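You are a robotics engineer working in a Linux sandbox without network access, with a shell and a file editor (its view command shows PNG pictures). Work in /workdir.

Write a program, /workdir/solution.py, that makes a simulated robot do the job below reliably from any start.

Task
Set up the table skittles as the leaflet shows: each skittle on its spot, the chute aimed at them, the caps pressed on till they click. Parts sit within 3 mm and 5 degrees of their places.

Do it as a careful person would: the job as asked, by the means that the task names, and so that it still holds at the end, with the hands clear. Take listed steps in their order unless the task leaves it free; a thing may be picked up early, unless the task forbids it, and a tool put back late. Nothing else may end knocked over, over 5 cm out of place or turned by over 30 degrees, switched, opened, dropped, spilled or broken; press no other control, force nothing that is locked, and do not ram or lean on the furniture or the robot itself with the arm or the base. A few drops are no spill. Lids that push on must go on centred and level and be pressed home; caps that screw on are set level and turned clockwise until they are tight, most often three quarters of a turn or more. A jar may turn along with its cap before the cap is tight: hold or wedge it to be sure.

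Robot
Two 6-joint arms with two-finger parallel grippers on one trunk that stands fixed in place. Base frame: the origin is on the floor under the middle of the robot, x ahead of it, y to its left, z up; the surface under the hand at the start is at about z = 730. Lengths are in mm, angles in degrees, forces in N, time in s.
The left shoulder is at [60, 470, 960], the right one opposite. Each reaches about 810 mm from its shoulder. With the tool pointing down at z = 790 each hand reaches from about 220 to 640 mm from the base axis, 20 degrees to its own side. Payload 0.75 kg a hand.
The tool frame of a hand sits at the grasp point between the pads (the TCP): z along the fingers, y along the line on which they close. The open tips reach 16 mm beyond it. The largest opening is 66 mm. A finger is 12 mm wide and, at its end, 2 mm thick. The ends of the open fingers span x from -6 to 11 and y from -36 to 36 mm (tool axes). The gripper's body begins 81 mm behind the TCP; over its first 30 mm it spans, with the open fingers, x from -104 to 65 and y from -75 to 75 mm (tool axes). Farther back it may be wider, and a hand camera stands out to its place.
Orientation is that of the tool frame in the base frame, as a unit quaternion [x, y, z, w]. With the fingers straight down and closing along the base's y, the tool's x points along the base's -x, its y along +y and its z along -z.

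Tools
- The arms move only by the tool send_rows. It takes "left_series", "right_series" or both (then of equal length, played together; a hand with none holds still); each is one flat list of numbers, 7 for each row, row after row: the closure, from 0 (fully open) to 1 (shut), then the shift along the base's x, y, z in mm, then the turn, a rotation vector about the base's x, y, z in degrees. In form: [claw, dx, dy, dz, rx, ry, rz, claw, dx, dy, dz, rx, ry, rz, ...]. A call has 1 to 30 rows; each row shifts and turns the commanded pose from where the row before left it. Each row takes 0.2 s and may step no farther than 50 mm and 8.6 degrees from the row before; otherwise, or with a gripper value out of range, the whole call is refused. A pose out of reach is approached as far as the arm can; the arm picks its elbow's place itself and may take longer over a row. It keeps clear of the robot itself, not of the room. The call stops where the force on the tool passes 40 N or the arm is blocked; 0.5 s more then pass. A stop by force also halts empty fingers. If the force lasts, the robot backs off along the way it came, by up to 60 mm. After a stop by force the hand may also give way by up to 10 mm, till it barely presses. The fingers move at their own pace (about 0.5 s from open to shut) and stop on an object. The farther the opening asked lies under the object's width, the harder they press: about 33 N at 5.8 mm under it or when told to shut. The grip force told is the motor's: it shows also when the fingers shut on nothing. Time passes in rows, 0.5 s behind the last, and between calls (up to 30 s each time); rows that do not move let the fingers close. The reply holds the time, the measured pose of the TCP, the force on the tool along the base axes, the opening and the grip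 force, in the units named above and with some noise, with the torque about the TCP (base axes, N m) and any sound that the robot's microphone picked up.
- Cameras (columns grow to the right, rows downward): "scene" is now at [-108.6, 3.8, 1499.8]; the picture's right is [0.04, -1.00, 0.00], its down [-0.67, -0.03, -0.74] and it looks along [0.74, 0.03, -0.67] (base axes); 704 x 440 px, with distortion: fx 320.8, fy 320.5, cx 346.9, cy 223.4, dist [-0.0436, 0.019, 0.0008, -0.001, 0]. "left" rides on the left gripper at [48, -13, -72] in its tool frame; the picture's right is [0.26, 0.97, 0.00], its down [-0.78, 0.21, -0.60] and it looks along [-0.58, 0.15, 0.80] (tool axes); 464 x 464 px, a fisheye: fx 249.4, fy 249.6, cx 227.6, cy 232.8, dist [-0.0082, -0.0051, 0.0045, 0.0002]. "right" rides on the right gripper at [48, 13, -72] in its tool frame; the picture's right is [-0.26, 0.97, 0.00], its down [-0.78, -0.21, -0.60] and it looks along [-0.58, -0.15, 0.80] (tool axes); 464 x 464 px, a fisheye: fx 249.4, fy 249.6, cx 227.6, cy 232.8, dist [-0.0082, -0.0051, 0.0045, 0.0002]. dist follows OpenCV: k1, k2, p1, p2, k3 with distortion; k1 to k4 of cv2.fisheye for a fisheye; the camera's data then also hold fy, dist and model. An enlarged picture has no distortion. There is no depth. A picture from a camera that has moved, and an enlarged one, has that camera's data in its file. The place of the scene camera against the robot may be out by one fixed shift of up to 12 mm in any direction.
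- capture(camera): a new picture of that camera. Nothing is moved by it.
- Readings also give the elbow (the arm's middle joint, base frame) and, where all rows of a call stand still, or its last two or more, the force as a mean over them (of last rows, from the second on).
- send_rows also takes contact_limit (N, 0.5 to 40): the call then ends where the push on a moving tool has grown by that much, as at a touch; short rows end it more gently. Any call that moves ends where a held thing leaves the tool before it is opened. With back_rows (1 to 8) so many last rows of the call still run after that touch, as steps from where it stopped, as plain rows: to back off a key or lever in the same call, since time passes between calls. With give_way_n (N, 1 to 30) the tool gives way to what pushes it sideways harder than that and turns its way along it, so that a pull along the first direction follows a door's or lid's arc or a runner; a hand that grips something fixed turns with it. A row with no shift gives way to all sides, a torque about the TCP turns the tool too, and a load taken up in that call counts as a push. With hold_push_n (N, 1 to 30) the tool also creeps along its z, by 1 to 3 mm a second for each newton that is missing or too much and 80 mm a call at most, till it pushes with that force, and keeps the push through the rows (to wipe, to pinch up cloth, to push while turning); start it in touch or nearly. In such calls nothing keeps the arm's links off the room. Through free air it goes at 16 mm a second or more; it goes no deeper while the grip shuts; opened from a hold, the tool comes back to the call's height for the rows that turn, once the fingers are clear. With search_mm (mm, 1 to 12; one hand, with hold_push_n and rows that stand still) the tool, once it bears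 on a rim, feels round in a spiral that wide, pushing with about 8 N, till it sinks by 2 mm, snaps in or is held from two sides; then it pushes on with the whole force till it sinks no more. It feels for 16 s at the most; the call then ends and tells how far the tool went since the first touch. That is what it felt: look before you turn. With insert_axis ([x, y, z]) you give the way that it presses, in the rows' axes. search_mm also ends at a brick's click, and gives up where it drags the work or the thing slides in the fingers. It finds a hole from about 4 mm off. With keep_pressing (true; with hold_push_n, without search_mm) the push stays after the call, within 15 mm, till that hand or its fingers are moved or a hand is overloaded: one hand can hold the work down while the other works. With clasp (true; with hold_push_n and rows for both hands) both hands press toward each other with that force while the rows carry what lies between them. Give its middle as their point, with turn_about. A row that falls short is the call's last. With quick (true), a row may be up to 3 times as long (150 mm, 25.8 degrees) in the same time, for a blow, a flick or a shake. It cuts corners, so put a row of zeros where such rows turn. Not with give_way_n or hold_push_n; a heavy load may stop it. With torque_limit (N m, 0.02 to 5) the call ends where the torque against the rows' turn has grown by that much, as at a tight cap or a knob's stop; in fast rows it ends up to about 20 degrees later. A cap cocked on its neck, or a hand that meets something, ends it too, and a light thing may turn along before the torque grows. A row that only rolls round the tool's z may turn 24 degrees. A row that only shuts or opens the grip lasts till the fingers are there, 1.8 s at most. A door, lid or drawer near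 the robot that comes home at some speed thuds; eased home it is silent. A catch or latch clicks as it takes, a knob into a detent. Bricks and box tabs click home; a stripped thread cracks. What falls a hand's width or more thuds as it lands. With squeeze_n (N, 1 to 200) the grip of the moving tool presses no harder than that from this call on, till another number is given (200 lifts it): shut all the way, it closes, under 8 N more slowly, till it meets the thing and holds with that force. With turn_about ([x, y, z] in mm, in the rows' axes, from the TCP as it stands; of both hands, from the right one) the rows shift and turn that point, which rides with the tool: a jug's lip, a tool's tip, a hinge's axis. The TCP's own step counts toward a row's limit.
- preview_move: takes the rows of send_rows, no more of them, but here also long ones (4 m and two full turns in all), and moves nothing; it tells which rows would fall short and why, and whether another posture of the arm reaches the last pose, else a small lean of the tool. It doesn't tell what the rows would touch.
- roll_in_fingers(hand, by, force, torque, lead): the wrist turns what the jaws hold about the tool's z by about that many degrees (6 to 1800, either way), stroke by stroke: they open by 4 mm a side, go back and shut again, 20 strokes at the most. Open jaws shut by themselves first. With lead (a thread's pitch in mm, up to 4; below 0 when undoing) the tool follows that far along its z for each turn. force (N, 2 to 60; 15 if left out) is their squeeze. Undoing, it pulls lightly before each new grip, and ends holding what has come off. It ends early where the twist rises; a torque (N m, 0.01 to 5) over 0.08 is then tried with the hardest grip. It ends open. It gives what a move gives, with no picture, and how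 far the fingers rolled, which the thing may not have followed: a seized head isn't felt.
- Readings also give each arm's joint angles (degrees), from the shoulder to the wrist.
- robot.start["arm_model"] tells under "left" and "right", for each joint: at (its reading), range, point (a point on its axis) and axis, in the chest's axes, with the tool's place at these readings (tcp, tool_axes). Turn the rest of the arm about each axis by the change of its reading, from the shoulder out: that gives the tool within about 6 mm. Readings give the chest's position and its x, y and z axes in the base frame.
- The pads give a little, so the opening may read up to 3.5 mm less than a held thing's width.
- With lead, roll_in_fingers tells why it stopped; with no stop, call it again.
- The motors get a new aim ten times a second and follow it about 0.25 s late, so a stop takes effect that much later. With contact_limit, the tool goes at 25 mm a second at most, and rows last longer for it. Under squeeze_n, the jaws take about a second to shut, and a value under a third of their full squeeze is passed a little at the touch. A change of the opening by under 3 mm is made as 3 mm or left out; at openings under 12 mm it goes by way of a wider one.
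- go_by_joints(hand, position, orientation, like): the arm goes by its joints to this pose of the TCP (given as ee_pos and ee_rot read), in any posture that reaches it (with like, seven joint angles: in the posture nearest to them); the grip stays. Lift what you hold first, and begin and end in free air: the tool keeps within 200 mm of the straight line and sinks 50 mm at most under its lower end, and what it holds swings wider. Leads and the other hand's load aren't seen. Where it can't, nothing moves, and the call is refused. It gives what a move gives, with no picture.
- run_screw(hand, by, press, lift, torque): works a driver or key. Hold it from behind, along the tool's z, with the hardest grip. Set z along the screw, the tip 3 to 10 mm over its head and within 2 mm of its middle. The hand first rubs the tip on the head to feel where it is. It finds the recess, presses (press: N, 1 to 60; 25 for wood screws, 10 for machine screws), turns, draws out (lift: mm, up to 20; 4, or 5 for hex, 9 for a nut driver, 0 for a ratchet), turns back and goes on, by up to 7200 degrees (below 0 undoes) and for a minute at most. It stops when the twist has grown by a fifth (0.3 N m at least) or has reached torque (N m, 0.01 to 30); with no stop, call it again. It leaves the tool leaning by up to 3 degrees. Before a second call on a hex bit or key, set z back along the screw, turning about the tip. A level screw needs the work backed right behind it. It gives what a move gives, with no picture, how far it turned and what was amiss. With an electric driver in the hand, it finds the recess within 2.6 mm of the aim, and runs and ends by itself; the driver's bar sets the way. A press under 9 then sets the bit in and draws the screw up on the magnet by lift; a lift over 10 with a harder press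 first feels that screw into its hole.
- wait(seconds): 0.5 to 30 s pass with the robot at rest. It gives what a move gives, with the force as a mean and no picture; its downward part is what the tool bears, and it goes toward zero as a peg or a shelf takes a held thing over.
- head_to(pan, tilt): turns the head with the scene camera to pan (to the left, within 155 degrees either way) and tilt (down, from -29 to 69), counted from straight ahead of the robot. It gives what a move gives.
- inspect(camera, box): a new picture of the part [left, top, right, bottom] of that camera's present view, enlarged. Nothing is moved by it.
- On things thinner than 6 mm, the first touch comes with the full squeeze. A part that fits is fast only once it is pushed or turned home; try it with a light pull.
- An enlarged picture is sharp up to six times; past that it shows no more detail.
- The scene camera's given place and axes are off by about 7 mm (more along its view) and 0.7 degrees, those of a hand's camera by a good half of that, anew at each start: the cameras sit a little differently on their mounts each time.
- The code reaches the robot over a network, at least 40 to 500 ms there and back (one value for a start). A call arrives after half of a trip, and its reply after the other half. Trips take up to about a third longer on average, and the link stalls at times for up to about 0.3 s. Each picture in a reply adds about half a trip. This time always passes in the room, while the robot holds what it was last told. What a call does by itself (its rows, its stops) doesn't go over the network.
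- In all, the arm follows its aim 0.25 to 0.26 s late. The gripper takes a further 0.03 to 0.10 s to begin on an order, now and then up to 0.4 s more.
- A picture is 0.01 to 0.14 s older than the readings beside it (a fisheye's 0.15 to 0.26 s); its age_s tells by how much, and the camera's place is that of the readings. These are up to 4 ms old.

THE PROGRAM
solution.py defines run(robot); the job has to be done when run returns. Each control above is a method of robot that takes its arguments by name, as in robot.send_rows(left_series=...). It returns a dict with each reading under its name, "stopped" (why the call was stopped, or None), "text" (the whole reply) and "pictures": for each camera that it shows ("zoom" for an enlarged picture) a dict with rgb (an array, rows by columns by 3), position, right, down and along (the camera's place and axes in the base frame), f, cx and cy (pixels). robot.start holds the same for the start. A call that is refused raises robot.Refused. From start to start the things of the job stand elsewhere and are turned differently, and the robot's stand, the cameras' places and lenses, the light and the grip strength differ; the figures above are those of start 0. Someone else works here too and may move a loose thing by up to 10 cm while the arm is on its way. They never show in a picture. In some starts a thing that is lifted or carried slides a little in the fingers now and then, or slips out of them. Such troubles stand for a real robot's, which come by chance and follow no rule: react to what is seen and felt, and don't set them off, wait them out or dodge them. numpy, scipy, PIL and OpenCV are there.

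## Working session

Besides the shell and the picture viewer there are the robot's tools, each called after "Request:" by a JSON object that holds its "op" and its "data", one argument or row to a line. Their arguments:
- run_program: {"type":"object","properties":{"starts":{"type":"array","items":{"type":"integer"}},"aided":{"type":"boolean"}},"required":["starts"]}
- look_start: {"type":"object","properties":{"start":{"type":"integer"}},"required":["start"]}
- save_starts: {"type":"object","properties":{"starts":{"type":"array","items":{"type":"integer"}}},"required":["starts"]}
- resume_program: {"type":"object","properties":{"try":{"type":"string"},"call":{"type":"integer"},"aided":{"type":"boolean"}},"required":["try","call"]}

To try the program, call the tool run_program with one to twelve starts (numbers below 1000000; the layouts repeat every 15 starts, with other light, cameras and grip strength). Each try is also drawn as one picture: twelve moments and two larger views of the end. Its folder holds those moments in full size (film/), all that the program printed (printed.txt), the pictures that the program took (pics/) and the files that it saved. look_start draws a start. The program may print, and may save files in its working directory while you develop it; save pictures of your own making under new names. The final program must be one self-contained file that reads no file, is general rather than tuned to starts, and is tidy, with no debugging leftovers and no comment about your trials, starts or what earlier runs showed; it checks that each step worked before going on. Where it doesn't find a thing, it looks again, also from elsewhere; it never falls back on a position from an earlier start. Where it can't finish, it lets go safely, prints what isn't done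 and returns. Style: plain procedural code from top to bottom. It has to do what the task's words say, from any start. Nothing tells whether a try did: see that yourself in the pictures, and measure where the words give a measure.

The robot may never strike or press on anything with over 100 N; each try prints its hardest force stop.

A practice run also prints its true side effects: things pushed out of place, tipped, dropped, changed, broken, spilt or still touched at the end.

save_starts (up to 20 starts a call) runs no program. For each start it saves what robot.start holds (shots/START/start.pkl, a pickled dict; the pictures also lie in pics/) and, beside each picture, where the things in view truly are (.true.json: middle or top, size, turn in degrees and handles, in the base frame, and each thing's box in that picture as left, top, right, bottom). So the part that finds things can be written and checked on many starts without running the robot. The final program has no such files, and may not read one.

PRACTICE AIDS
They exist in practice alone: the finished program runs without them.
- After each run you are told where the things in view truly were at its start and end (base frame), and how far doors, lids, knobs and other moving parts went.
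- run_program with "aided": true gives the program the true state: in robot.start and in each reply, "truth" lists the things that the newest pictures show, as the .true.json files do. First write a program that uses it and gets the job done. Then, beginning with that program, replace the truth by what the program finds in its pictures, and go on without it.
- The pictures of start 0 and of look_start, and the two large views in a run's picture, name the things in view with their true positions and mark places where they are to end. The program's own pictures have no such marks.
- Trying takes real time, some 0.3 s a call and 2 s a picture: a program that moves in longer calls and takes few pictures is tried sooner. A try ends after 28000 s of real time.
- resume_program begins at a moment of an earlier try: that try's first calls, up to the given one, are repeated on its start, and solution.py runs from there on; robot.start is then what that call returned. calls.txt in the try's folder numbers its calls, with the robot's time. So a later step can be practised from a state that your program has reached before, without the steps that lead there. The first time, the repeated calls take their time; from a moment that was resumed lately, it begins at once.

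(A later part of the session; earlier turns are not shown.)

```bash
cd /workdir && cat src/p3_vision.py src/p4_arm.py
```

```text
# ---------------------------------------------------------------- pictures

def view_of(picture):
    axes = np.array([picture['right'], picture['down'], picture['along']]).T
    view = {key: picture.get(key) for key in ('f', 'cx', 'cy', 'dist', 'model')}
    view['fy'] = picture.get('fy', picture['f'])
    view['T'] = frame(picture['position'], Rotation.from_matrix(axes).as_matrix())
    view['rgb'] = cv2.GaussianBlur(picture['rgb'].astype(np.float32), (0, 0), 0.6)
    return view


def pixels(view, points):
    """Where points given in the camera's frame show in the picture."""
    x, y, z = points[..., 0], points[..., 1], points[..., 2]
    k = view['dist']
    if view['model'] == 'fisheye':
        r = np.hypot(x, y) + 1e-9
        t = np.arctan2(r, z)
        t2 = t * t
        scale = t * (1 + t2 * (k[0] + t2 * (k[1] + t2 * (k[2] + t2 * k[3])))) / r
    else:
        scale = 1 / np.maximum(z, 1e-3)
        if view['model'] == 'radial':
            r2 = np.minimum((x * x + y * y) * scale ** 2, 4)
            scale = scale * (1 + r2 * (k[0] + r2 * (k[1] + r2 * k[4])))
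    return np.stack([x * scale * view['f'] + view['cx'], y * scale * view['fy'] + view['cy']], -1)


def in_view(view, points, margin=5):
    uv = pixels(view, points)
    size = np.array(view['rgb'].shape[1::-1])
    inside = ((uv > margin) & (uv < size - 1 - margin)).all(-1)
    return inside & (norm(uv - size / 2) < 0.56 * size[0]) if view['model'] == 'fisheye' else inside


def sample(image, uv):
    flat = uv.reshape(-1, 2).astype(np.float32)
    grid = np.vstack([flat, np.zeros((1024 - len(flat) % 1024, 2), np.float32)]).reshape(-1, 1024, 2)
    values = cv2.remap(image, grid, None, cv2.INTER_LINEAR)
    return values.reshape((-1,) + image.shape[2:])[:len(flat)].reshape(uv.shape[:-1] + image.shape[2:])


def likeness(rgb, colour):
    """From 0 to 1, how well colours fit a class."""
    logs = np.log(rgb + 6)
    bounds = BOUNDS[np.asarray(colour, int)]
    values = (logs[..., 0] - logs[..., 1], logs[..., 2] - logs[..., 1], rgb.max(-1))
    fit = 1.0
    for i, (value, softness) in enumerate(zip(values, (0.1, 0.1, 16))):
        depth = np.minimum(value - bounds[..., 2 * i], bounds[..., 2 * i + 1] - value)
        fit = np.minimum(fit, 0.5 + depth / softness)
    return np.maximum(fit, 0)


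def blocked(points, bodies, margin):
    """Which sight lines to points pass through bodies, a list of (shape, pose), all in the camera's frame."""
    hit = np.zeros(len(points), bool)
    rays = unit(points)
    for shape, T in bodies:
        middle = put(T, shape['middle'])
        near = np.flatnonzero(~hit & (norm(np.cross(rays, middle)) < shape['radius'] + margin + 1))
        if len(near):
            eye, way = inv(T)[:3, 3], points[near] @ T[:3, :3]
            for planes in shape['solids']:
                rate = way @ planes[:, :3].T + 1e-12
                t = (margin - planes[:, 3] - planes[:, :3] @ eye) / rate
                hit[near] |= np.where(rate < 0, t, 0).max(1) < np.minimum(np.where(rate > 0, t, 1).min(1), 1)
    return hit


def outline(shape, T):
    """The edge samples that a camera sees of a shape at T: point, tangent, outward direction and two colours."""
    eye = inv(T)[:3, 3]
    edges, cones = shape['edges'], shape['cones']
    to_eye = unit(eye - edges[:, :3])
    first, second = (edges[:, 9:12] * to_eye).sum(1), (edges[:, 12:15] * to_eye).sum(1)
    shows = (np.maximum(first, second) > 0.03) & ((np.minimum(first, second) < 0.02) | (edges[:, 17] > 0))
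    parts = [edges[shows][:, [*range(9), 15, 16]]]
    d = eye - cones[:, :3]
    r, z, outward, upward = cones[:, 3:7].T
    cosine = (r - upward * (d[:, 2] - z) / np.maximum(outward, 1e-6)) / (norm(d[:, :2]) + 1e-9)
    for sign in (-1, 1):
        angle = np.arctan2(d[:, 1], d[:, 0]) + sign * np.arccos(np.clip(cosine, -1, 1))
        radial = np.c_[np.cos(angle), np.sin(angle), 0 * angle]
        P = cones[:, :3] + radial * r[:, None] + UP * z[:, None]
        tangent = UP * outward[:, None] - radial * upward[:, None]
        normal = radial * outward[:, None] + UP * upward[:, None]
        parts.append(np.c_[P, tangent, normal, cones[:, 7], 0 * r][abs(cosine) < 0.98])
    E = np.vstack(parts)
    lifted = put(T, E[:, :3] + 0.2 * E[:, 6:9]) * 0.997
    return E[~blocked(lifted, [(shape, T)], 0)]


def across(E, T):
    """For edge samples, the points in the camera's frame and the outward directions across the sight lines."""
    P = put(T, E[:, :3])
    normal = unit(np.cross(P, E[:, 3:6] @ T[:3, :3].T))
    return P, normal * np.where((normal * (E[:, 6:9] @ T[:3, :3].T)).sum(1) < 0, -1, 1)[:, None]


def contrast(a, b):
    return norm(a - b) / (a.max(-1) + b.max(-1) + 30)


def edge_steps(view, E, P, normal, span):
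    """The three likeliest colour steps across each edge sample: offsets (pixels) and weights."""
    ray = unit(P)
    s = np.arange(-span - 4, span + 5)
    sideways = np.cross(normal, ray)[:, None, None] * np.array([-1.2, 0, 1.2])[:, None, None]
    lines = ray[:, None, None] + (normal[:, None, None] * s[:, None] + sideways) / view['f']
    rgb = sample(view['rgb'], pixels(view, lines)).mean(1)
    slope = norm(rgb[:, 2:] - rgb[:, :-2])[:, 2:-2]
    before, at, after = slope[:, :-2], slope[:, 1:-1], slope[:, 2:]
    inside, outside = rgb[:, 2:-6], rgb[:, 6:-2]
    strength = np.clip(at / (inside.max(-1) + outside.max(-1) + 30) * 12 - 0.25, 0, 1)
    weight = (at >= before) * (at > after) * strength * in_view(view, lines[:, 1, 4:-4], 3)
    weight = weight * likeness(inside, E[:, 9:10]) * likeness(outside, E[:, 10:11])
    offset = s[4:-4] + np.clip((after - before) / (2 * (2 * at - before - after) + 1e-6), -0.5, 0.5)
    best = np.argsort(-weight * np.exp(-0.5 * (offset / span) ** 2), 1)[:, :3]
    return np.take_along_axis(offset, best, 1), np.take_along_axis(weight, best, 1)


def track(view, shape, T0, prior, others, reach):
    """Fits a shape to a view, in the camera's frame, from the pose T0 with the covariance `prior`.

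    Edges are sought up to `reach` mm away. Gives the pose, the part of the outline that is in sight, the share
    of that which was found, and what the picture tells of the pose as an information matrix.
    """
    T, firmness = T0.copy(), np.linalg.inv(prior)
    widest = max(reach * view['f'] / norm(put(T, shape['middle'])), 3)
    for span in [*np.geomspace(widest, 3, 2 + int(np.log2(widest / 3))).round(), 3]:
        E = outline(shape, T)
        P, normal = across(E, T)
        seen = in_view(view, P) & ~blocked(P - 2.5 * unit(P), others, 0.7)
        if seen.sum() < 6:
            return {'T': T0, 'sight': 0.0, 'share': 0.0, 'count': 0.0, 'info': np.zeros((6, 6))}
        X, normal = E[seen, :3], normal[seen]
        offset, weight = edge_steps(view, E[seen], P[seen], normal, int(span))
        for sigma in span * np.array([0.6, 0.4, 0.28]):
            P = put(T, X)
            gain = view['f'] / norm(P)
            error = offset - ((normal * P).sum(1) * gain)[:, None]
            belief = weight * np.exp(-0.5 * (error / sigma) ** 2)
            total = belief.sum(1)
            residual, trust = (belief * error).sum(1) / (total + 1e-9), total / (total + 0.15)
            n = normal @ T[:3, :3]
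            J = np.c_[n, np.cross(X, n)] * gain[:, None]
            weighted = J.T * (trust / sigma ** 2) * 0.2
            info = weighted @ J
            T = T @ twist(np.linalg.solve(info + firmness, weighted @ residual - firmness @ untwist(inv(T0) @ T)))
    count = np.minimum(trust / 0.7, 1).sum()
    return {'T': T, 'sight': seen.mean(), 'share': count / len(X), 'count': count, 'info': info}


def fit(view, shape, T, sigmas, others, reach, pivot=None):
    """Like track, with all poses in the base frame. The sigmas act in its axes, about the shape's middle."""
    to_camera = inv(view['T'])
    about = inv(T) @ frame(put(T, shape['middle']) if pivot is None else pivot)
    others = [(other, to_camera @ pose) for other, pose in others]
    found = track(view, shape, to_camera @ T, spread(sigmas, about), others, reach)
    return {**found, 'T': view['T'] @ found['T']}


def sweep(view, shape, poses, width, taken=None):
    """A quick score from 0 to 1 for many like poses: do the colours change across the outline, `width` mm each way?"""
    poses = inv(view['T']) @ poses
    T = poses[len(poses) // 2]
    E = outline(shape, T)
    E = E[::1 + len(E) // 90]
    out = width * across(E, T)[1] @ T[:3, :3]
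    inner, outer = (pixels(view, put(poses, E[:, :3] + a * out)) for a in (-1, 1))
    a, b = sample(view['rgb'], inner), sample(view['rgb'], outer)
    score = likeness(a, E[:, 9]) * likeness(b, E[:, 10]) * np.minimum(6 * contrast(a, b), 1)
    if taken is not None:
        score = np.where(sample(taken, inner) > 0, 0.25, score)
    return score.mean(1)


def silhouettes(view, bodies):
    mask = np.zeros(view['rgb'].shape[:2], np.uint8)
    for shape, T in bodies:
        for corners in shape['corners']:
            uv = np.clip(pixels(view, put(inv(view['T']) @ T, corners)), -3000, 3000)
            cv2.fillConvexPoly(mask, cv2.convexHull(uv.round().astype(np.int32)), 1)
    return mask


# ---------------------------------------------------------------- the arm

UPPER_ARM, FOREARM, HAND = np.array([60.0, 0, 300]), 300.0, 199.7
FLANGE = rot(1, np.pi / 2)
LIMITS = np.array([(-170, -100, 25, -170, 15, -171), (170, 69, 170, 170, 122, 171)]) * DEG
SLACK = np.array([0.08, 1.05, 0.3, 0.05, 0.1, 0.05]) * DEG  # the lead that overcomes each joint's friction
SAG = np.array([0, 1.1, 0.3, 0, 0, 0]) * DEG
STIFFNESS = np.array([300, 300, 400, 180, 180, 180]) * 1000.0  # N mm per radian
PARKING = {hand: frame((300, 480 * side, 1050), DOWN) for hand, side in SIDE.items()}


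def shoulder(hand):
    return np.array([60.0, 470.0 * SIDE[hand], 960.0])


def forward(hand, q):
    """The tool's pose, as the robot reads it, at the joint angles q."""
    R = rot(2, q[..., 0]) @ rot(1, q[..., 1])
    p = shoulder(hand) + R @ UPPER_ARM
    R = R @ rot(1, q[..., 2] - np.pi / 2)
    p = p + R[..., 0] * FOREARM
    R = R @ rot(0, q[..., 3]) @ rot(1, q[..., 4]) @ rot(0, q[..., 5])
    return frame(p + R[..., 0] * HAND, R @ FLANGE)


def backward(hand, T):
    """The joint angles for read poses of the tool; the arm is stretched where they are out of reach."""
    wrist = T[..., :3, 3] - T[..., :3, 2] * HAND - shoulder(hand)
    waist, out, upper = np.arctan2(wrist[..., 1], wrist[..., 0]), norm(wrist[..., :2]), norm(UPPER_ARM)
    cosine = (upper ** 2 + norm(wrist) ** 2 - FOREARM ** 2) / (2 * upper * norm(wrist))
    first = np.arctan2(out, wrist[..., 2]) - np.arccos(np.clip(cosine, -1, 1))
    second = np.arctan2(out - upper * np.sin(first), wrist[..., 2] - upper * np.cos(first))
    lift = first - np.arctan2(UPPER_ARM[0], UPPER_ARM[2])
    M = np.swapaxes(rot(2, waist) @ rot(1, second - np.pi / 2), -1, -2) @ T[..., :3, :3] @ FLANGE.T
    return np.stack([waist, lift, second - lift, np.arctan2(M[..., 1, 0], -M[..., 2, 0]),
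                     np.arccos(np.clip(M[..., 0, 0], -1, 1)), np.arctan2(M[..., 0, 1], M[..., 0, 2])], -1)


def tool_pose(arm, q):
    """Where the tool truly is at the joint readings q."""
    return arm['base'] @ forward(arm['hand'], q + arm['offsets']) @ arm['tool']


def joints_for(arm, T):
    return backward(arm['hand'], inv(arm['base']) @ T @ inv(arm['tool'])) - arm['offsets']


def reachable(arm, q):
    return ((q > LIMITS[0]) & (q + np.maximum(arm['offsets'], 0) < LIMITS[1])).all(-1)


def read_pose(reply, hand):
    return frame(reply[hand + '_ee_pos'], Rotation.from_quat(reply[hand + '_ee_rot']).as_matrix())


def take_reading(arm, reply):
    hand = arm['hand']
    arm['q'] = backward(hand, read_pose(reply, hand))
    arm['opening'], arm['force'] = reply[hand + '_opening'], np.array(reply[hand + '_wrist_force'])


def new_arm(start, hand):
    """An arm's state. The true place of its camera comes from where that sees the fingers."""
    view = view_of(start['pictures'][hand])
    given = inv(read_pose(start, hand)) @ view['T']
    fingers, prior = fingers_shape(start[hand + '_opening']), spread((3, 3, 3, 0.4, 0.4, 0.4), given)
    fits = [track(view, fingers, inv(given) @ frame(d), prior, [], 6) for d in (np.zeros(3), *3.5 * np.eye(3), *-3.5 * np.eye(3))]
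    arm = {'hand': hand, 'given': given, 'mount': inv(max(fits, key=lambda found: found['share'])['T']),
           'base': np.eye(4), 'offsets': np.zeros(6), 'tool': np.eye(4), 'claw': 0.0, 'load': None, 'snapped': False}
    take_reading(arm, start)
    return arm


def anchor(robot, arm):
    """Parks the arm by its joints, after which its aim is known."""
    hand, T = arm['hand'], PARKING[arm['hand']]
    q = backward(hand, T)
    take_reading(arm, robot.go_by_joints(hand=hand, position=T[:3, 3].tolist(), like=np.insert(q / DEG, 2, 0).tolist(),
                                         orientation=Rotation.from_matrix(T[:3, :3]).as_quat().tolist()))
    arm.update(aim=T, goal=arm['q'], way=np.zeros(6))


def gap(A, B):
    """The shift and the turn, in base axes, from one pose to another."""
    return np.r_[B[:3, 3] - A[:3, 3], untwist(B @ inv(A))[3:]]


def play(robot, arm, aims):
    """Sends the arm's aim through these joint angles, and listens for a cap's snap."""
    hand = arm['hand']
    poses, rows = [arm['aim'], *forward(hand, np.array(aims) - SAG)], []
    for A, B in zip(poses, poses[1:]):
        step = gap(A, B) / [1, 1, 1, DEG, DEG, DEG]
        parts = int(max(norm(step[:3]) / 49, norm(step[3:]) / 8.4)) + 1
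        rows += [[arm['claw'], *(step / parts)]] * parts
    for i in range(0, len(rows), 30):
        reply = robot.send_rows(**{hand + '_series': np.ravel(rows[i:i + 30]).tolist()})
        take_reading(arm, reply)
        arm['snapped'] |= any(word in line for line in reply['text'].split('\n') if line.startswith('heard')
                              for word in ('snap', 'click'))
        if reply['stopped'] or 'out of reach' in reply['text']:
            arm.update(aim=read_pose(reply, hand), goal=arm['q'], way=np.zeros(6))
            raise Trouble(f"the {hand} arm was stopped: {reply['stopped'] or 'out of reach'}")
    arm['aim'] = poses[-1]


def glide(robot, arm, path):
    """Moves through joint angles, with each joint's aim ahead by its slack in the way that it last went."""
    aims = []
    for goal in path:
        change = goal - arm['goal']
        length = norm(forward(arm['hand'], goal)[:3, 3] - forward(arm['hand'], arm['goal'])[:3, 3])
        count = int(max(length / 32, abs(change).sum() / (8 * DEG))) + 1
        for k in range(count):
            arm['way'] = np.clip(arm['way'] + change / count / (0.15 * DEG), -1, 1)
            aims.append(arm['goal'] + change * (k + 1) / count + arm['way'] * SLACK)
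        arm['goal'] = goal
    play(robot, arm, aims + aims[-1:])


def bear(robot, arm, T, push):
    """Holds the tool at T, with the soft joints' aim so far ahead that it pushes with about this force."""
    q = arm['goal'] = joints_for(arm, T)
    levers = (tool_pose(arm, q + 1e-4 * np.eye(6))[:, :3, 3] - T[:3, 3]) / 1e-4
    play(robot, arm, [q + arm['way'] * SLACK + levers @ push / STIFFNESS] * 2)


def column(arm, T, height):
    """Joint angles from T straight up, in growing steps, as far as the arm reaches."""
    rises = np.array([0, 2.5, 6, 11, 18, 28, 42, 60, 80, 105, 130, 160, 190, 220])
    q = joints_for(arm, shifted(T, np.outer([*rises[rises < height - 1], height], UP)))
    if not reachable(arm, q[0]):
        raise Trouble(f"the {arm['hand']} arm cannot reach there")
    return list(q[np.logical_and.accumulate(reachable(arm, q))])


def lower(robot, arm, T, height, approach=(), learn=0.5):
    """Comes straight down to T from this height, and learns from how far the arm falls short."""
    glide(robot, arm, [*approach, *column(arm, T, height)[::-1]])
    miss = gap(*forward(arm['hand'], np.array([arm['goal'], arm['q']])))
    if norm(miss[:3]) > 24 or norm(miss[3:]) > 6 * DEG:
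        raise Trouble(f"the {arm['hand']} arm does not follow")
    arm['aim'] = frame(arm['aim'][:3, 3] + learn * miss[:3], (twist(learn * miss) @ arm['aim'])[:3, :3])


def rise(robot, arm, height):
    glide(robot, arm, column(arm, tool_pose(arm, arm['goal']), height)[1:] or [arm['goal']])


def set_fingers(robot, arm, opening):
    arm['claw'] = 1 - opening / 66
    play(robot, arm, [backward(arm['hand'], arm['aim']) + SAG] * 2)


def look(robot, arm):
    """A view from the hand's camera, and the fingers that stand in it."""
    view = view_of(robot.capture(camera=arm['hand'])['pictures'][arm['hand']])
    arm['q'] = backward(arm['hand'], view['T'] @ inv(arm['given']))
    T = tool_pose(arm, arm['q'])
    return {**view, 'T': T @ arm['mount']}, (fingers_shape(arm['opening']), T)
```

```bash
cd /workdir && cat src/p5_find.py src/p6_plan.py
```

```text
# ---------------------------------------------------------------- finding the things

ROWS, COLUMNS, CORNER = 180, 340, np.array([180.0, -680.0])
PLACES = lattice(CORNER[0] + 4 * np.arange(ROWS), CORNER[1] + 4 * np.arange(COLUMNS), [TABLE])
STANDING = (4, 4, 0.7, 0.4, 0.4, 4)


def mosaic(left, right):
    """Joins two enlarged pictures that lie side by side."""
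    scale = left['f'] / right['f']
    shift = (left['cx'] - scale * right['cx'], left['cy'] - scale * right['cy'])
    rows, columns = left['rgb'].shape[:2]
    size = (int(shift[0] + scale * columns), rows)
    rgb = cv2.warpAffine(right['rgb'], np.c_[np.eye(2) * scale, shift], size, borderMode=cv2.BORDER_REPLICATE)
    seam = int(shift[0] + columns) // 2
    rgb[:, :seam] = left['rgb'][:, :seam]
    return {**left, 'rgb': rgb}


def bodies(world, but=None):
    return [(BOARD, world['board'])] + [(KINDS[part['kind']]['shape'], part['T'])
                                        for part in world['parts'] if part is not but]


def forget(world, part):
    world['parts'] = [other for other in world['parts'] if other is not part]


def middle_of(part):
    return put(part['T'], KINDS[part['kind']]['shape']['middle'])


def over_board(world, points):
    return (abs(put(inv(world['board']), points)[..., :2]) < BOARD['high'][:2]).all(-1)


def has_colour(view, points, colour):
    P = put(inv(view['T']), points)
    return in_view(view, P) & (likeness(sample(view['rgb'], pixels(view, P)), colour) > 0.4)


def cells(points):
    """Groups of points that lie near each other."""
    keys = points[:, 0] // 90 * 100 + points[:, 1] // 90
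    return [points[keys == key] for key in np.unique(keys)]


def best_board(view, diamonds, sigmas, turns):
    """The board's best fit, given guesses for the pose of its diamond."""
    fits = []
    for guess in diamonds:
        T = fit(view, DIAMOND, guess, sigmas, [], 10)['T']
        for turn in turns:
            fits.append(fit(view, BOARD, T @ frame(R=rot(2, turn)) @ frame(-SPOTS[0]), sigmas, [], 8))
    return max(fits, key=lambda found: found['count'], default=None)


def search_board(view):
    spots = PLACES + (DECK - TABLE) * UP
    spots = spots[has_colour(view, spots, COLOUR['red'])]
    around = np.mean([has_colour(view, spots + 20 * d, COLOUR['green']) for d in ring(6)], 0)
    guesses = []
    for group in cells(spots[around > 0.4]):
        for yaw in np.arange(0, 90, 4) * DEG:
            poses = frame(group, rot(2, yaw))
            scores = sweep(view, DIAMOND, poses, 3)
            guesses.append((scores.max(), poses[scores.argmax()]))
    guesses = [T for _, T in sorted(guesses, key=lambda guess: -guess[0])[:2]]
    return best_board(view, guesses, (10, 10, 10, 1, 1, 5), np.arange(4) * np.pi / 2)


def candidates(view, world, kind, rest, places, taken):
    """Poses at which a part of this kind may rest, the likeliest first."""
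    shape = KINDS[kind]['shape']
    middles = places + 0.7 * put(rest, shape['middle'])
    free = sample(taken, pixels(view, put(inv(view['T']), middles))) == 0
    places = places[free & has_colour(view, middles, shape['colour'])]
    if KINDS[kind]['round'] and abs(rest[2, 2]) > 0.99:
        yaws = [0]
    else:
        yaws = np.arange(0, np.pi if len(KINDS[kind]['turns']) == 2 else 2 * np.pi, 5 / shape['radius'])
    guesses = []
    for group in cells(places):
        for yaw in yaws:
            poses = frame(group, rot(2, yaw)) @ rest
            scores = sweep(view, shape, poses, 2.2, taken)
            guesses += zip(scores[scores > 0.33], poses[scores > 0.33])
    return [T for _, T in sorted(guesses, key=lambda guess: -guess[0])]


def overlaps(others, shape, T):
    """Whether a part at T would lie inside one of the other bodies."""
    corners = np.vstack(shape['corners'])
    points = put(T, np.vstack([shape['middle'] + s * (corners - shape['middle']) for s in (0.1, 0.35, 0.6, 0.8)]))
    return any(((put(inv(pose), points) @ planes[:, :3].T + planes[:, 3]).max(1) < 0).any()
               for other, pose in others for planes in other['solids'])


def lies_loose(view, world, shape, T):
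    """Whether the table or known things show around the foot of a part at T."""
    seen_at = inv(view['T']) @ T
    P, out = across(outline(shape, seen_at), seen_at)
    uv = pixels(view, P + 4 * out)[np.argsort(put(view['T'], P)[:, 2])]
    uv = uv[sample(silhouettes(view, [(shape, T)]), uv) == 0]
    uv = uv[:len(uv) // 2 + 1]
    known = sample(silhouettes(view, bodies(world)), uv) > 0
    return np.sum(known | (likeness(sample(view['rgb'], uv), COLOUR['table']) > 0.3)) > 0.8 * len(uv)


def missing(world, kind):
    return KINDS[kind]['count'] - sum(part['kind'] == kind for part in world['parts'])


def search_parts(view, world, kind, rest, places, screens, least):
    """Adds the parts of this kind that rest so at these places and show at least that share of their outline."""
    shape, tried = KINDS[kind]['shape'], []
    nudges = frame(lattice(np.arange(-24.0, 25, 2), [0], [0]))
    for T in candidates(view, world, kind, rest, places, silhouettes(view, [*bodies(world)[1:], *screens])):
        middle, others = put(T, shape['middle']), [*bodies(world), *screens]
        if not missing(world, kind) or len(tried) > 30:
            break
        if any(norm(middle - other) < 0.3 * shape['radius'] + 4 for other in tried) or overlaps(others, shape, T):
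            continue
        tried.append(middle)
        found = fit(view, shape, T, STANDING, others, 6)
        if not KINDS[kind]['round']:
            poses = found['T'] @ nudges
            found = fit(view, shape, poses[sweep(view, shape, poses, 1.5).argmax()], STANDING, others, 5)
        refuted = any(name == kind and norm(middle - place) < 10 for name, place in world['refuted'])
        if found['share'] < least or found['sight'] < 0.35 or refuted or overlaps(others, shape, found['T']):
            continue
        if not KINDS[kind]['round'] or lies_loose(view, world, shape, found['T']):
            world['parts'].append({'kind': kind, 'T': found['T'], 'slot': None, 'hidden': False, 'fast': False})


def search_missing(view, world, screens=()):
    """Seeks the missing parts: upright before fallen, clear sightings before poor ones, the table before the board."""
    aboard = over_board(world, PLACES)
    for way, least in ((0, 0.88), (0, 0.74), (1, 0.74), (2, 0.74), (3, 0.74)):
        for places in (PLACES[~aboard], PLACES[aboard] + (DECK - TABLE) * UP):
            known = None
            while known != len(world['parts']):
                known = len(world['parts'])
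                for kind, about in KINDS.items():
                    if way < len(about['rests']) and missing(world, kind):
                        search_parts(view, world, kind, about['rests'][way], places, screens, least)


def square(size):
    return np.ones((size, size), np.uint8)


def clutter(view, world):
    """How high unknown things may stand at each place, and where the table's top lies."""
    rgb = cv2.GaussianBlur(view['rgb'], (0, 0), 1.2)
    table = (likeness(rgb, COLOUR['table']) > 0.3).astype(np.uint8)
    _, labels, sizes, _ = cv2.connectedComponentsWithStats(cv2.erode(table, square(9)))
    widest = (labels == 1 + sizes[1:, 4].argmax()).astype(np.uint8)
    top = cv2.fillConvexPoly(np.zeros_like(table), cv2.convexHull(cv2.findNonZero(widest)), 1)
    known = cv2.dilate(silhouettes(view, bodies(world)), square(9))
    unknown = cv2.morphologyEx((1 - table) * (1 - known), cv2.MORPH_OPEN, square(4))
    unknown = cv2.morphologyEx(unknown, cv2.MORPH_CLOSE, square(5))
    labels = cv2.connectedComponents(unknown)[1]
    white = np.bincount(labels.ravel(), likeness(rgb, COLOUR['white']).ravel() > 0.3)
    paper = ((white > 0.4 * np.bincount(labels.ravel())) & (white > 2000))[labels] * unknown

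    feet = pixels(view, put(inv(view['T']), PLACES))
    standing = np.flatnonzero(sample(unknown * top, feet))
    heights = np.zeros(len(PLACES), np.float32)
    for height in range(5, 300, 5):
        heights[standing] = height
        uv = pixels(view, put(inv(view['T']), PLACES[standing] + height * UP))
        standing = standing[sample(unknown, np.maximum(uv, 0)) > 0]
    heights, leans_back = heights.reshape(ROWS, -1), sample(paper, feet).reshape(ROWS, -1) > 0
    for i in range(1, ROWS):
        heights[i] = np.where(leans_back[i], np.minimum(heights[i], heights[i - 1] + 11), heights[i])
    return heights, sample(top, feet).reshape(ROWS, -1)


# ---------------------------------------------------------------- planning

CELLS = lattice(CORNER[0] - 1 + 2 * np.arange(2 * ROWS), CORNER[1] - 1 + 2 * np.arange(2 * COLUMNS)).reshape(2 * ROWS, -1, 2)
BERTHS = ((2, np.inf), (6, 2.0), (12, 0.7), (22, 0.25))  # what it costs to come this near to a thing
TIPS = np.array([0, -14, 14, -22, 22, -30, 30]) * DEG
RELAY = 3.0
PLINTH = (205, 850)  # how far ahead and how high the robot's own body reaches


def cell_of(points):
    index = ((points[..., :2] - CELLS[0, 0]) / 2 + 0.5).astype(int)
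    return np.clip(index[..., 0], 0, 2 * ROWS - 1), np.clip(index[..., 1], 0, 2 * COLUMNS - 1)


def raised(heights, things):
    """The height map with these bodies in it."""
    heights = heights.copy()
    for shape, T in things:
        for planes, corners in zip(shape['solids'], shape['corners']):
            rows, columns = cell_of(put(T, corners))
            patch = np.s_[rows.min():rows.max() + 1, columns.min():columns.max() + 1]
            normals = planes[:, :3] @ T[:3, :3].T
            slant = np.where(abs(normals[:, 2]) < 1e-6, 1e-6, normals[:, 2])
            z = (normals @ T[:3, 3] - planes[:, 3] - CELLS[patch] @ normals[:, :2].T) / slant
            top, bottom = np.where(slant > 0, z, np.inf).min(-1), np.where(slant < 0, z, -np.inf).max(-1)
            heights[patch] = np.maximum(heights[patch], np.where(top > bottom, top, 0))
    return heights


def widened(heights, berth):
    return cv2.dilate(heights, cv2.getStructuringElement(cv2.MORPH_ELLIPSE, (berth + 1, berth + 1)))


def space_of(world, but=None):
    """Height maps of all things, widened by each berth."""
    heights = raised(TABLE + world['clutter'].repeat(2, 0).repeat(2, 1), bodies(world, but))
    heights[CELLS[..., 0] < PLINTH[0]] = PLINTH[1]
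    return [widened(heights, berth) for berth, _ in BERTHS]


def hand_cost(arm, poses, points, space):
    """How awkward these tool poses are; infinite where the hand cannot come straight down to them."""
    q = joints_for(arm, poses)
    able = reachable(arm, q) & reachable(arm, joints_for(arm, shifted(poses, 90 * UP))) & (poses[:, 2, 2] < -0.55)
    q, T, costs = q[able], poses[able], np.full(len(poses), np.inf)
    tilt, slant = np.arccos(np.minimum(-T[:, 2, 2], 1)), np.arccos(T[:, 2, :3] @ unit(arm['mount'][:3, 3]))
    cost = 0.4 * (tilt / (35 * DEG)) ** 2 + 0.6 * (slant / (60 * DEG)) ** 2
    cost += (np.maximum(50 * DEG - q[:, 2], 0) / (25 * DEG)) ** 2
    cost += 0.05 * np.maximum(np.maximum(LIMITS[0] - q, q - LIMITS[1])[:, 3:].max(1) / DEG + 12, 0)
    skin = put(T, points)
    cell = cell_of(skin)
    for (berth, price), heights in zip(BERTHS, space):
        headroom = np.minimum(berth, 1.5 + 0.2 * (16 - points[:, 2]))
        cost[(skin[..., 2] - headroom < heights[cell]).any(1)] += price
    costs[able] = cost
    return costs


def options(arm, kind, T, holds, space, tips=(0,)):
    """For each grip on a part at T, the least cost and the tool pose that has it.

    A bar that is out of reach from above can be gripped askew; it then tips into line with the closing fingers.
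    """
    about = KINDS[kind]
    pivots = frame(put(holds, [(PAD, 0, 8)])[:, 0])
    rolls = frame(R=rot(0, tips))[:, None, None]
    poses = (T @ about['turns'][:, None] @ pivots @ rolls @ inv(pivots) @ holds).reshape(-1, len(holds), 4, 4)
    level = np.broadcast_to(abs((T @ about['turns'])[:, 2, 1]) < 0.12, (len(tips), len(about['turns']))).ravel()
    costs = np.full(poses.shape[:2], np.inf)
    space = [raised(space[0], [(about['shape'], T)]), *space[1:]]
    costs[level] = hand_cost(arm, poses[level].reshape(-1, 4, 4), about['hand'], space).reshape(-1, len(holds))
    costs += np.repeat([0.6 * bool(tip) + (tip / (30 * DEG)) ** 2 for tip in tips], len(about['turns']))[:, None]
    return costs.min(0), poses[costs.argmin(0), np.arange(len(holds))]


def grip_prices(kind):
    """Grips far from a part's balance point cost more, and so do those that hide a skittle from the camera."""
    about = KINDS[kind]
    points = put(about['grips'], [(PAD, 0, 8)])[:, 0]
    return ((points[:, 0] - about['balance']) / 75) ** 2 + 0.6 * (points[:, 2] < about['shape']['high'][2] - 45) * about['round']


def stations(world, kind, rests, space):
    """Poses on bare, level ground near both arms at which a part can be set down."""
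    about, found = KINDS[kind], []
    places = lattice(np.arange(250.0, 640, 15), np.arange(-240.0, 241, 15), [TABLE])
    places += np.outer(over_board(world, places), (DECK - TABLE) * UP)
    places = places[np.argsort(np.maximum(*[norm(places - shoulder(hand)) for hand in SIDE]))]
    hollows = -widened(-space[0] * (CELLS[..., 0] > 235) * world['top'].repeat(2, 0).repeat(2, 1), 16)
    for rest in rests:
        corners = put(rest, np.vstack(about['shape']['corners']))
        low, high = corners.min(0), corners.max(0)
        footprint = lattice(*[np.linspace(low[i], high[i], 2 + int((high[i] - low[i]) / 12)) for i in (0, 1)], [0])
        upright = about['round'] and abs(rest[2, 2]) > 0.99
        for yaw in [0] if upright else np.arange(0, 180 if len(about['turns']) == 2 else 360, 30) * DEG:
            poses = frame(places, rot(2, yaw))
            cell = cell_of(put(poses, footprint))
            poses = poses[((space[3][cell] < places[:, 2:] + 1) & (hollows[cell] > places[:, 2:] - 1)).all(1)]
            for _ in range(8 if upright else 3):
                found += list(poses[:1] @ rest)
                poses = poses[norm(poses[:, :3, 3] - poses[:1, :3, 3]) > 60]
    return found


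def plan(arms, world, part, target, space):
    """The cheapest way to bring a part to the target, or to any station if that is None.

    Gives its cost and its first leg: the arm, the tool pose at which it grips, the grip, and where it sets the part.
    """
    kind = part['kind']
    about = KINDS[kind]
    prices = grip_prices(kind) + world['variety'] * np.random.random(len(about['grips']))
    tips = TIPS if lean(part['T']) < 0.1 and not about['round'] else (0,)
    starts = [options(arm, kind, part['T'], about['grips'], space, tips) for arm in arms.values()]
    if kind == 'ball':
        starts = [(0 * prices + costs.min(), poses[[costs.argmin()] * len(prices)]) for costs, poses in starts]
    first = np.concatenate([costs + prices for costs, _ in starts])
    if not np.isfinite(first).any():
        return np.inf, None

    def costs_at(T):
        return np.concatenate([options(arm, kind, T, about['grips'], space)[0] for arm in arms.values()])

    stops, costs, to_go = [], np.zeros((0, len(first))), np.zeros(0)
    if target is not None:
        stops, costs, to_go = [target], costs_at(target)[None], np.zeros(1)
    if target is None or not (first + costs).min() <= first.min() + costs.min() + RELAY:
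        rests = [rest for i, rest in enumerate(about['rests']) if i == 0 or rest[2, :3] @ part['T'][2, :3] > 0.95]
        spare = stations(world, kind, rests, space)
        stops, costs = stops + spare, np.vstack([costs, *map(costs_at, spare)])
        to_go = np.r_[to_go, np.full(len(spare), 0 if target is None else np.inf)]
        for _ in range(3):
            arrival = (costs + to_go[:, None]).min(0, initial=np.inf)
            to_go = np.minimum(to_go, RELAY + (costs + np.tile(prices, 2) + arrival).min(1))
    totals = first + costs + to_go[:, None]
    if not np.isfinite(totals).any():
        return np.inf, None
    stop, grip = np.unravel_index(totals.argmin(), totals.shape)
    side, grip = divmod(grip, len(prices))
    arm, hold = list(arms.values())[side], about['grips'][grip]
    end = options(arm, kind, stops[stop], hold[None], space)[1][0]
    return totals.min(), {'arm': arm, 'start': starts[side][1][grip], 'hold': hold, 'to': end @ inv(hold),
                          'arrives': target is not None and stop == 0}


def choose(arms, world, slot):
    """The part to move next for a slot, its first leg, and its target: the slot, or None to get it out of the way."""
    target = world['board'] @ slot['T']
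    loose = sorted((part for part in world['parts'] if part['slot'] is None),
                   key=lambda part: norm(middle_of(part) - target[:3, 3]))
    on_it = [part for part in loose if overlaps([(KINDS[slot['kind']]['shape'], target)], KINDS[part['kind']]['shape'], part['T'])]
    if on_it and (len(on_it) > 1 or on_it[0]['kind'] != slot['kind']):
        return on_it[-1], plan(arms, world, on_it[-1], None, space_of(world, on_it[-1]))[1], None
    wanted = on_it or [part for part in loose if part['kind'] == slot['kind']]
    best = (np.inf, None, None, None)
    for part in wanted:
        cost, leg = plan(arms, world, part, target, space_of(world, part))
        best = min(best, (cost, part, leg, target), key=lambda choice: choice[0])
        if best[0] < 1.5 + RELAY:
            return best[1:]
    for part in wanted[:2]:
        near = sorted(loose, key=lambda other: norm(middle_of(other) - middle_of(part)))[1:4]
        for other in near:
            cleared = {**world, 'parts': [rest for rest in world['parts'] if rest is not other]}
            cost = plan(arms, cleared, part, target, space_of(cleared, part))[0] + RELAY
            if cost < best[0]:
                extra, leg = plan(arms, world, other, None, space_of(world, other))
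                best = min(best, (cost + extra, other, leg, None), key=lambda choice: choice[0])
    return best[1:]


def route(arm, T, space):
    """Joint angles from where the arm is, up and over all things to above T, and how high above T they end."""
    points = hand_points(66 * (1 - arm['claw']))
    if arm['load']:
        points = np.vstack([points, put(arm['load']['held'], KINDS[arm['load']['kind']]['shape']['edges'][:, :3])])
    A = tool_pose(arm, arm['goal'])
    heights = [max(TABLE + 120 - put(end, points)[:, 2].min(), least) for end, least in ((A, 0), (T, 15))]
    up, down = column(arm, A, heights[0]), column(arm, T, heights[1])
    halfway = tool_pose(arm, (up[-1] + down[-1]) / 2)
    inward, best = unit((shoulder(arm['hand']) - halfway[:3, 3]) * [1, 1, 0]), (-np.inf, [])
    for higher, nearer in sorted(lattice([0, 40, 80, 140], [0, 50, 110]), key=sum):
        via = joints_for(arm, shifted(halfway, higher * UP + nearer * inward))
        if reachable(arm, via):
            skin = put(tool_pose(arm, np.vstack([np.linspace(up[-1], via, 16), np.linspace(via, down[-1], 16)])), points)
            cell = cell_of(skin)
            merit = sum(min((skin[..., 2] - layer[cell]).min(), 20) for layer in space[1:])
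            best = max(best, (merit, [via]), key=lambda choice: choice[0])
    return up[1:] + best[1], heights[1]


def travel(robot, arm, T, space):
    approach, height = route(arm, T, space)
    lower(robot, arm, T, height, approach, 0.8)
```

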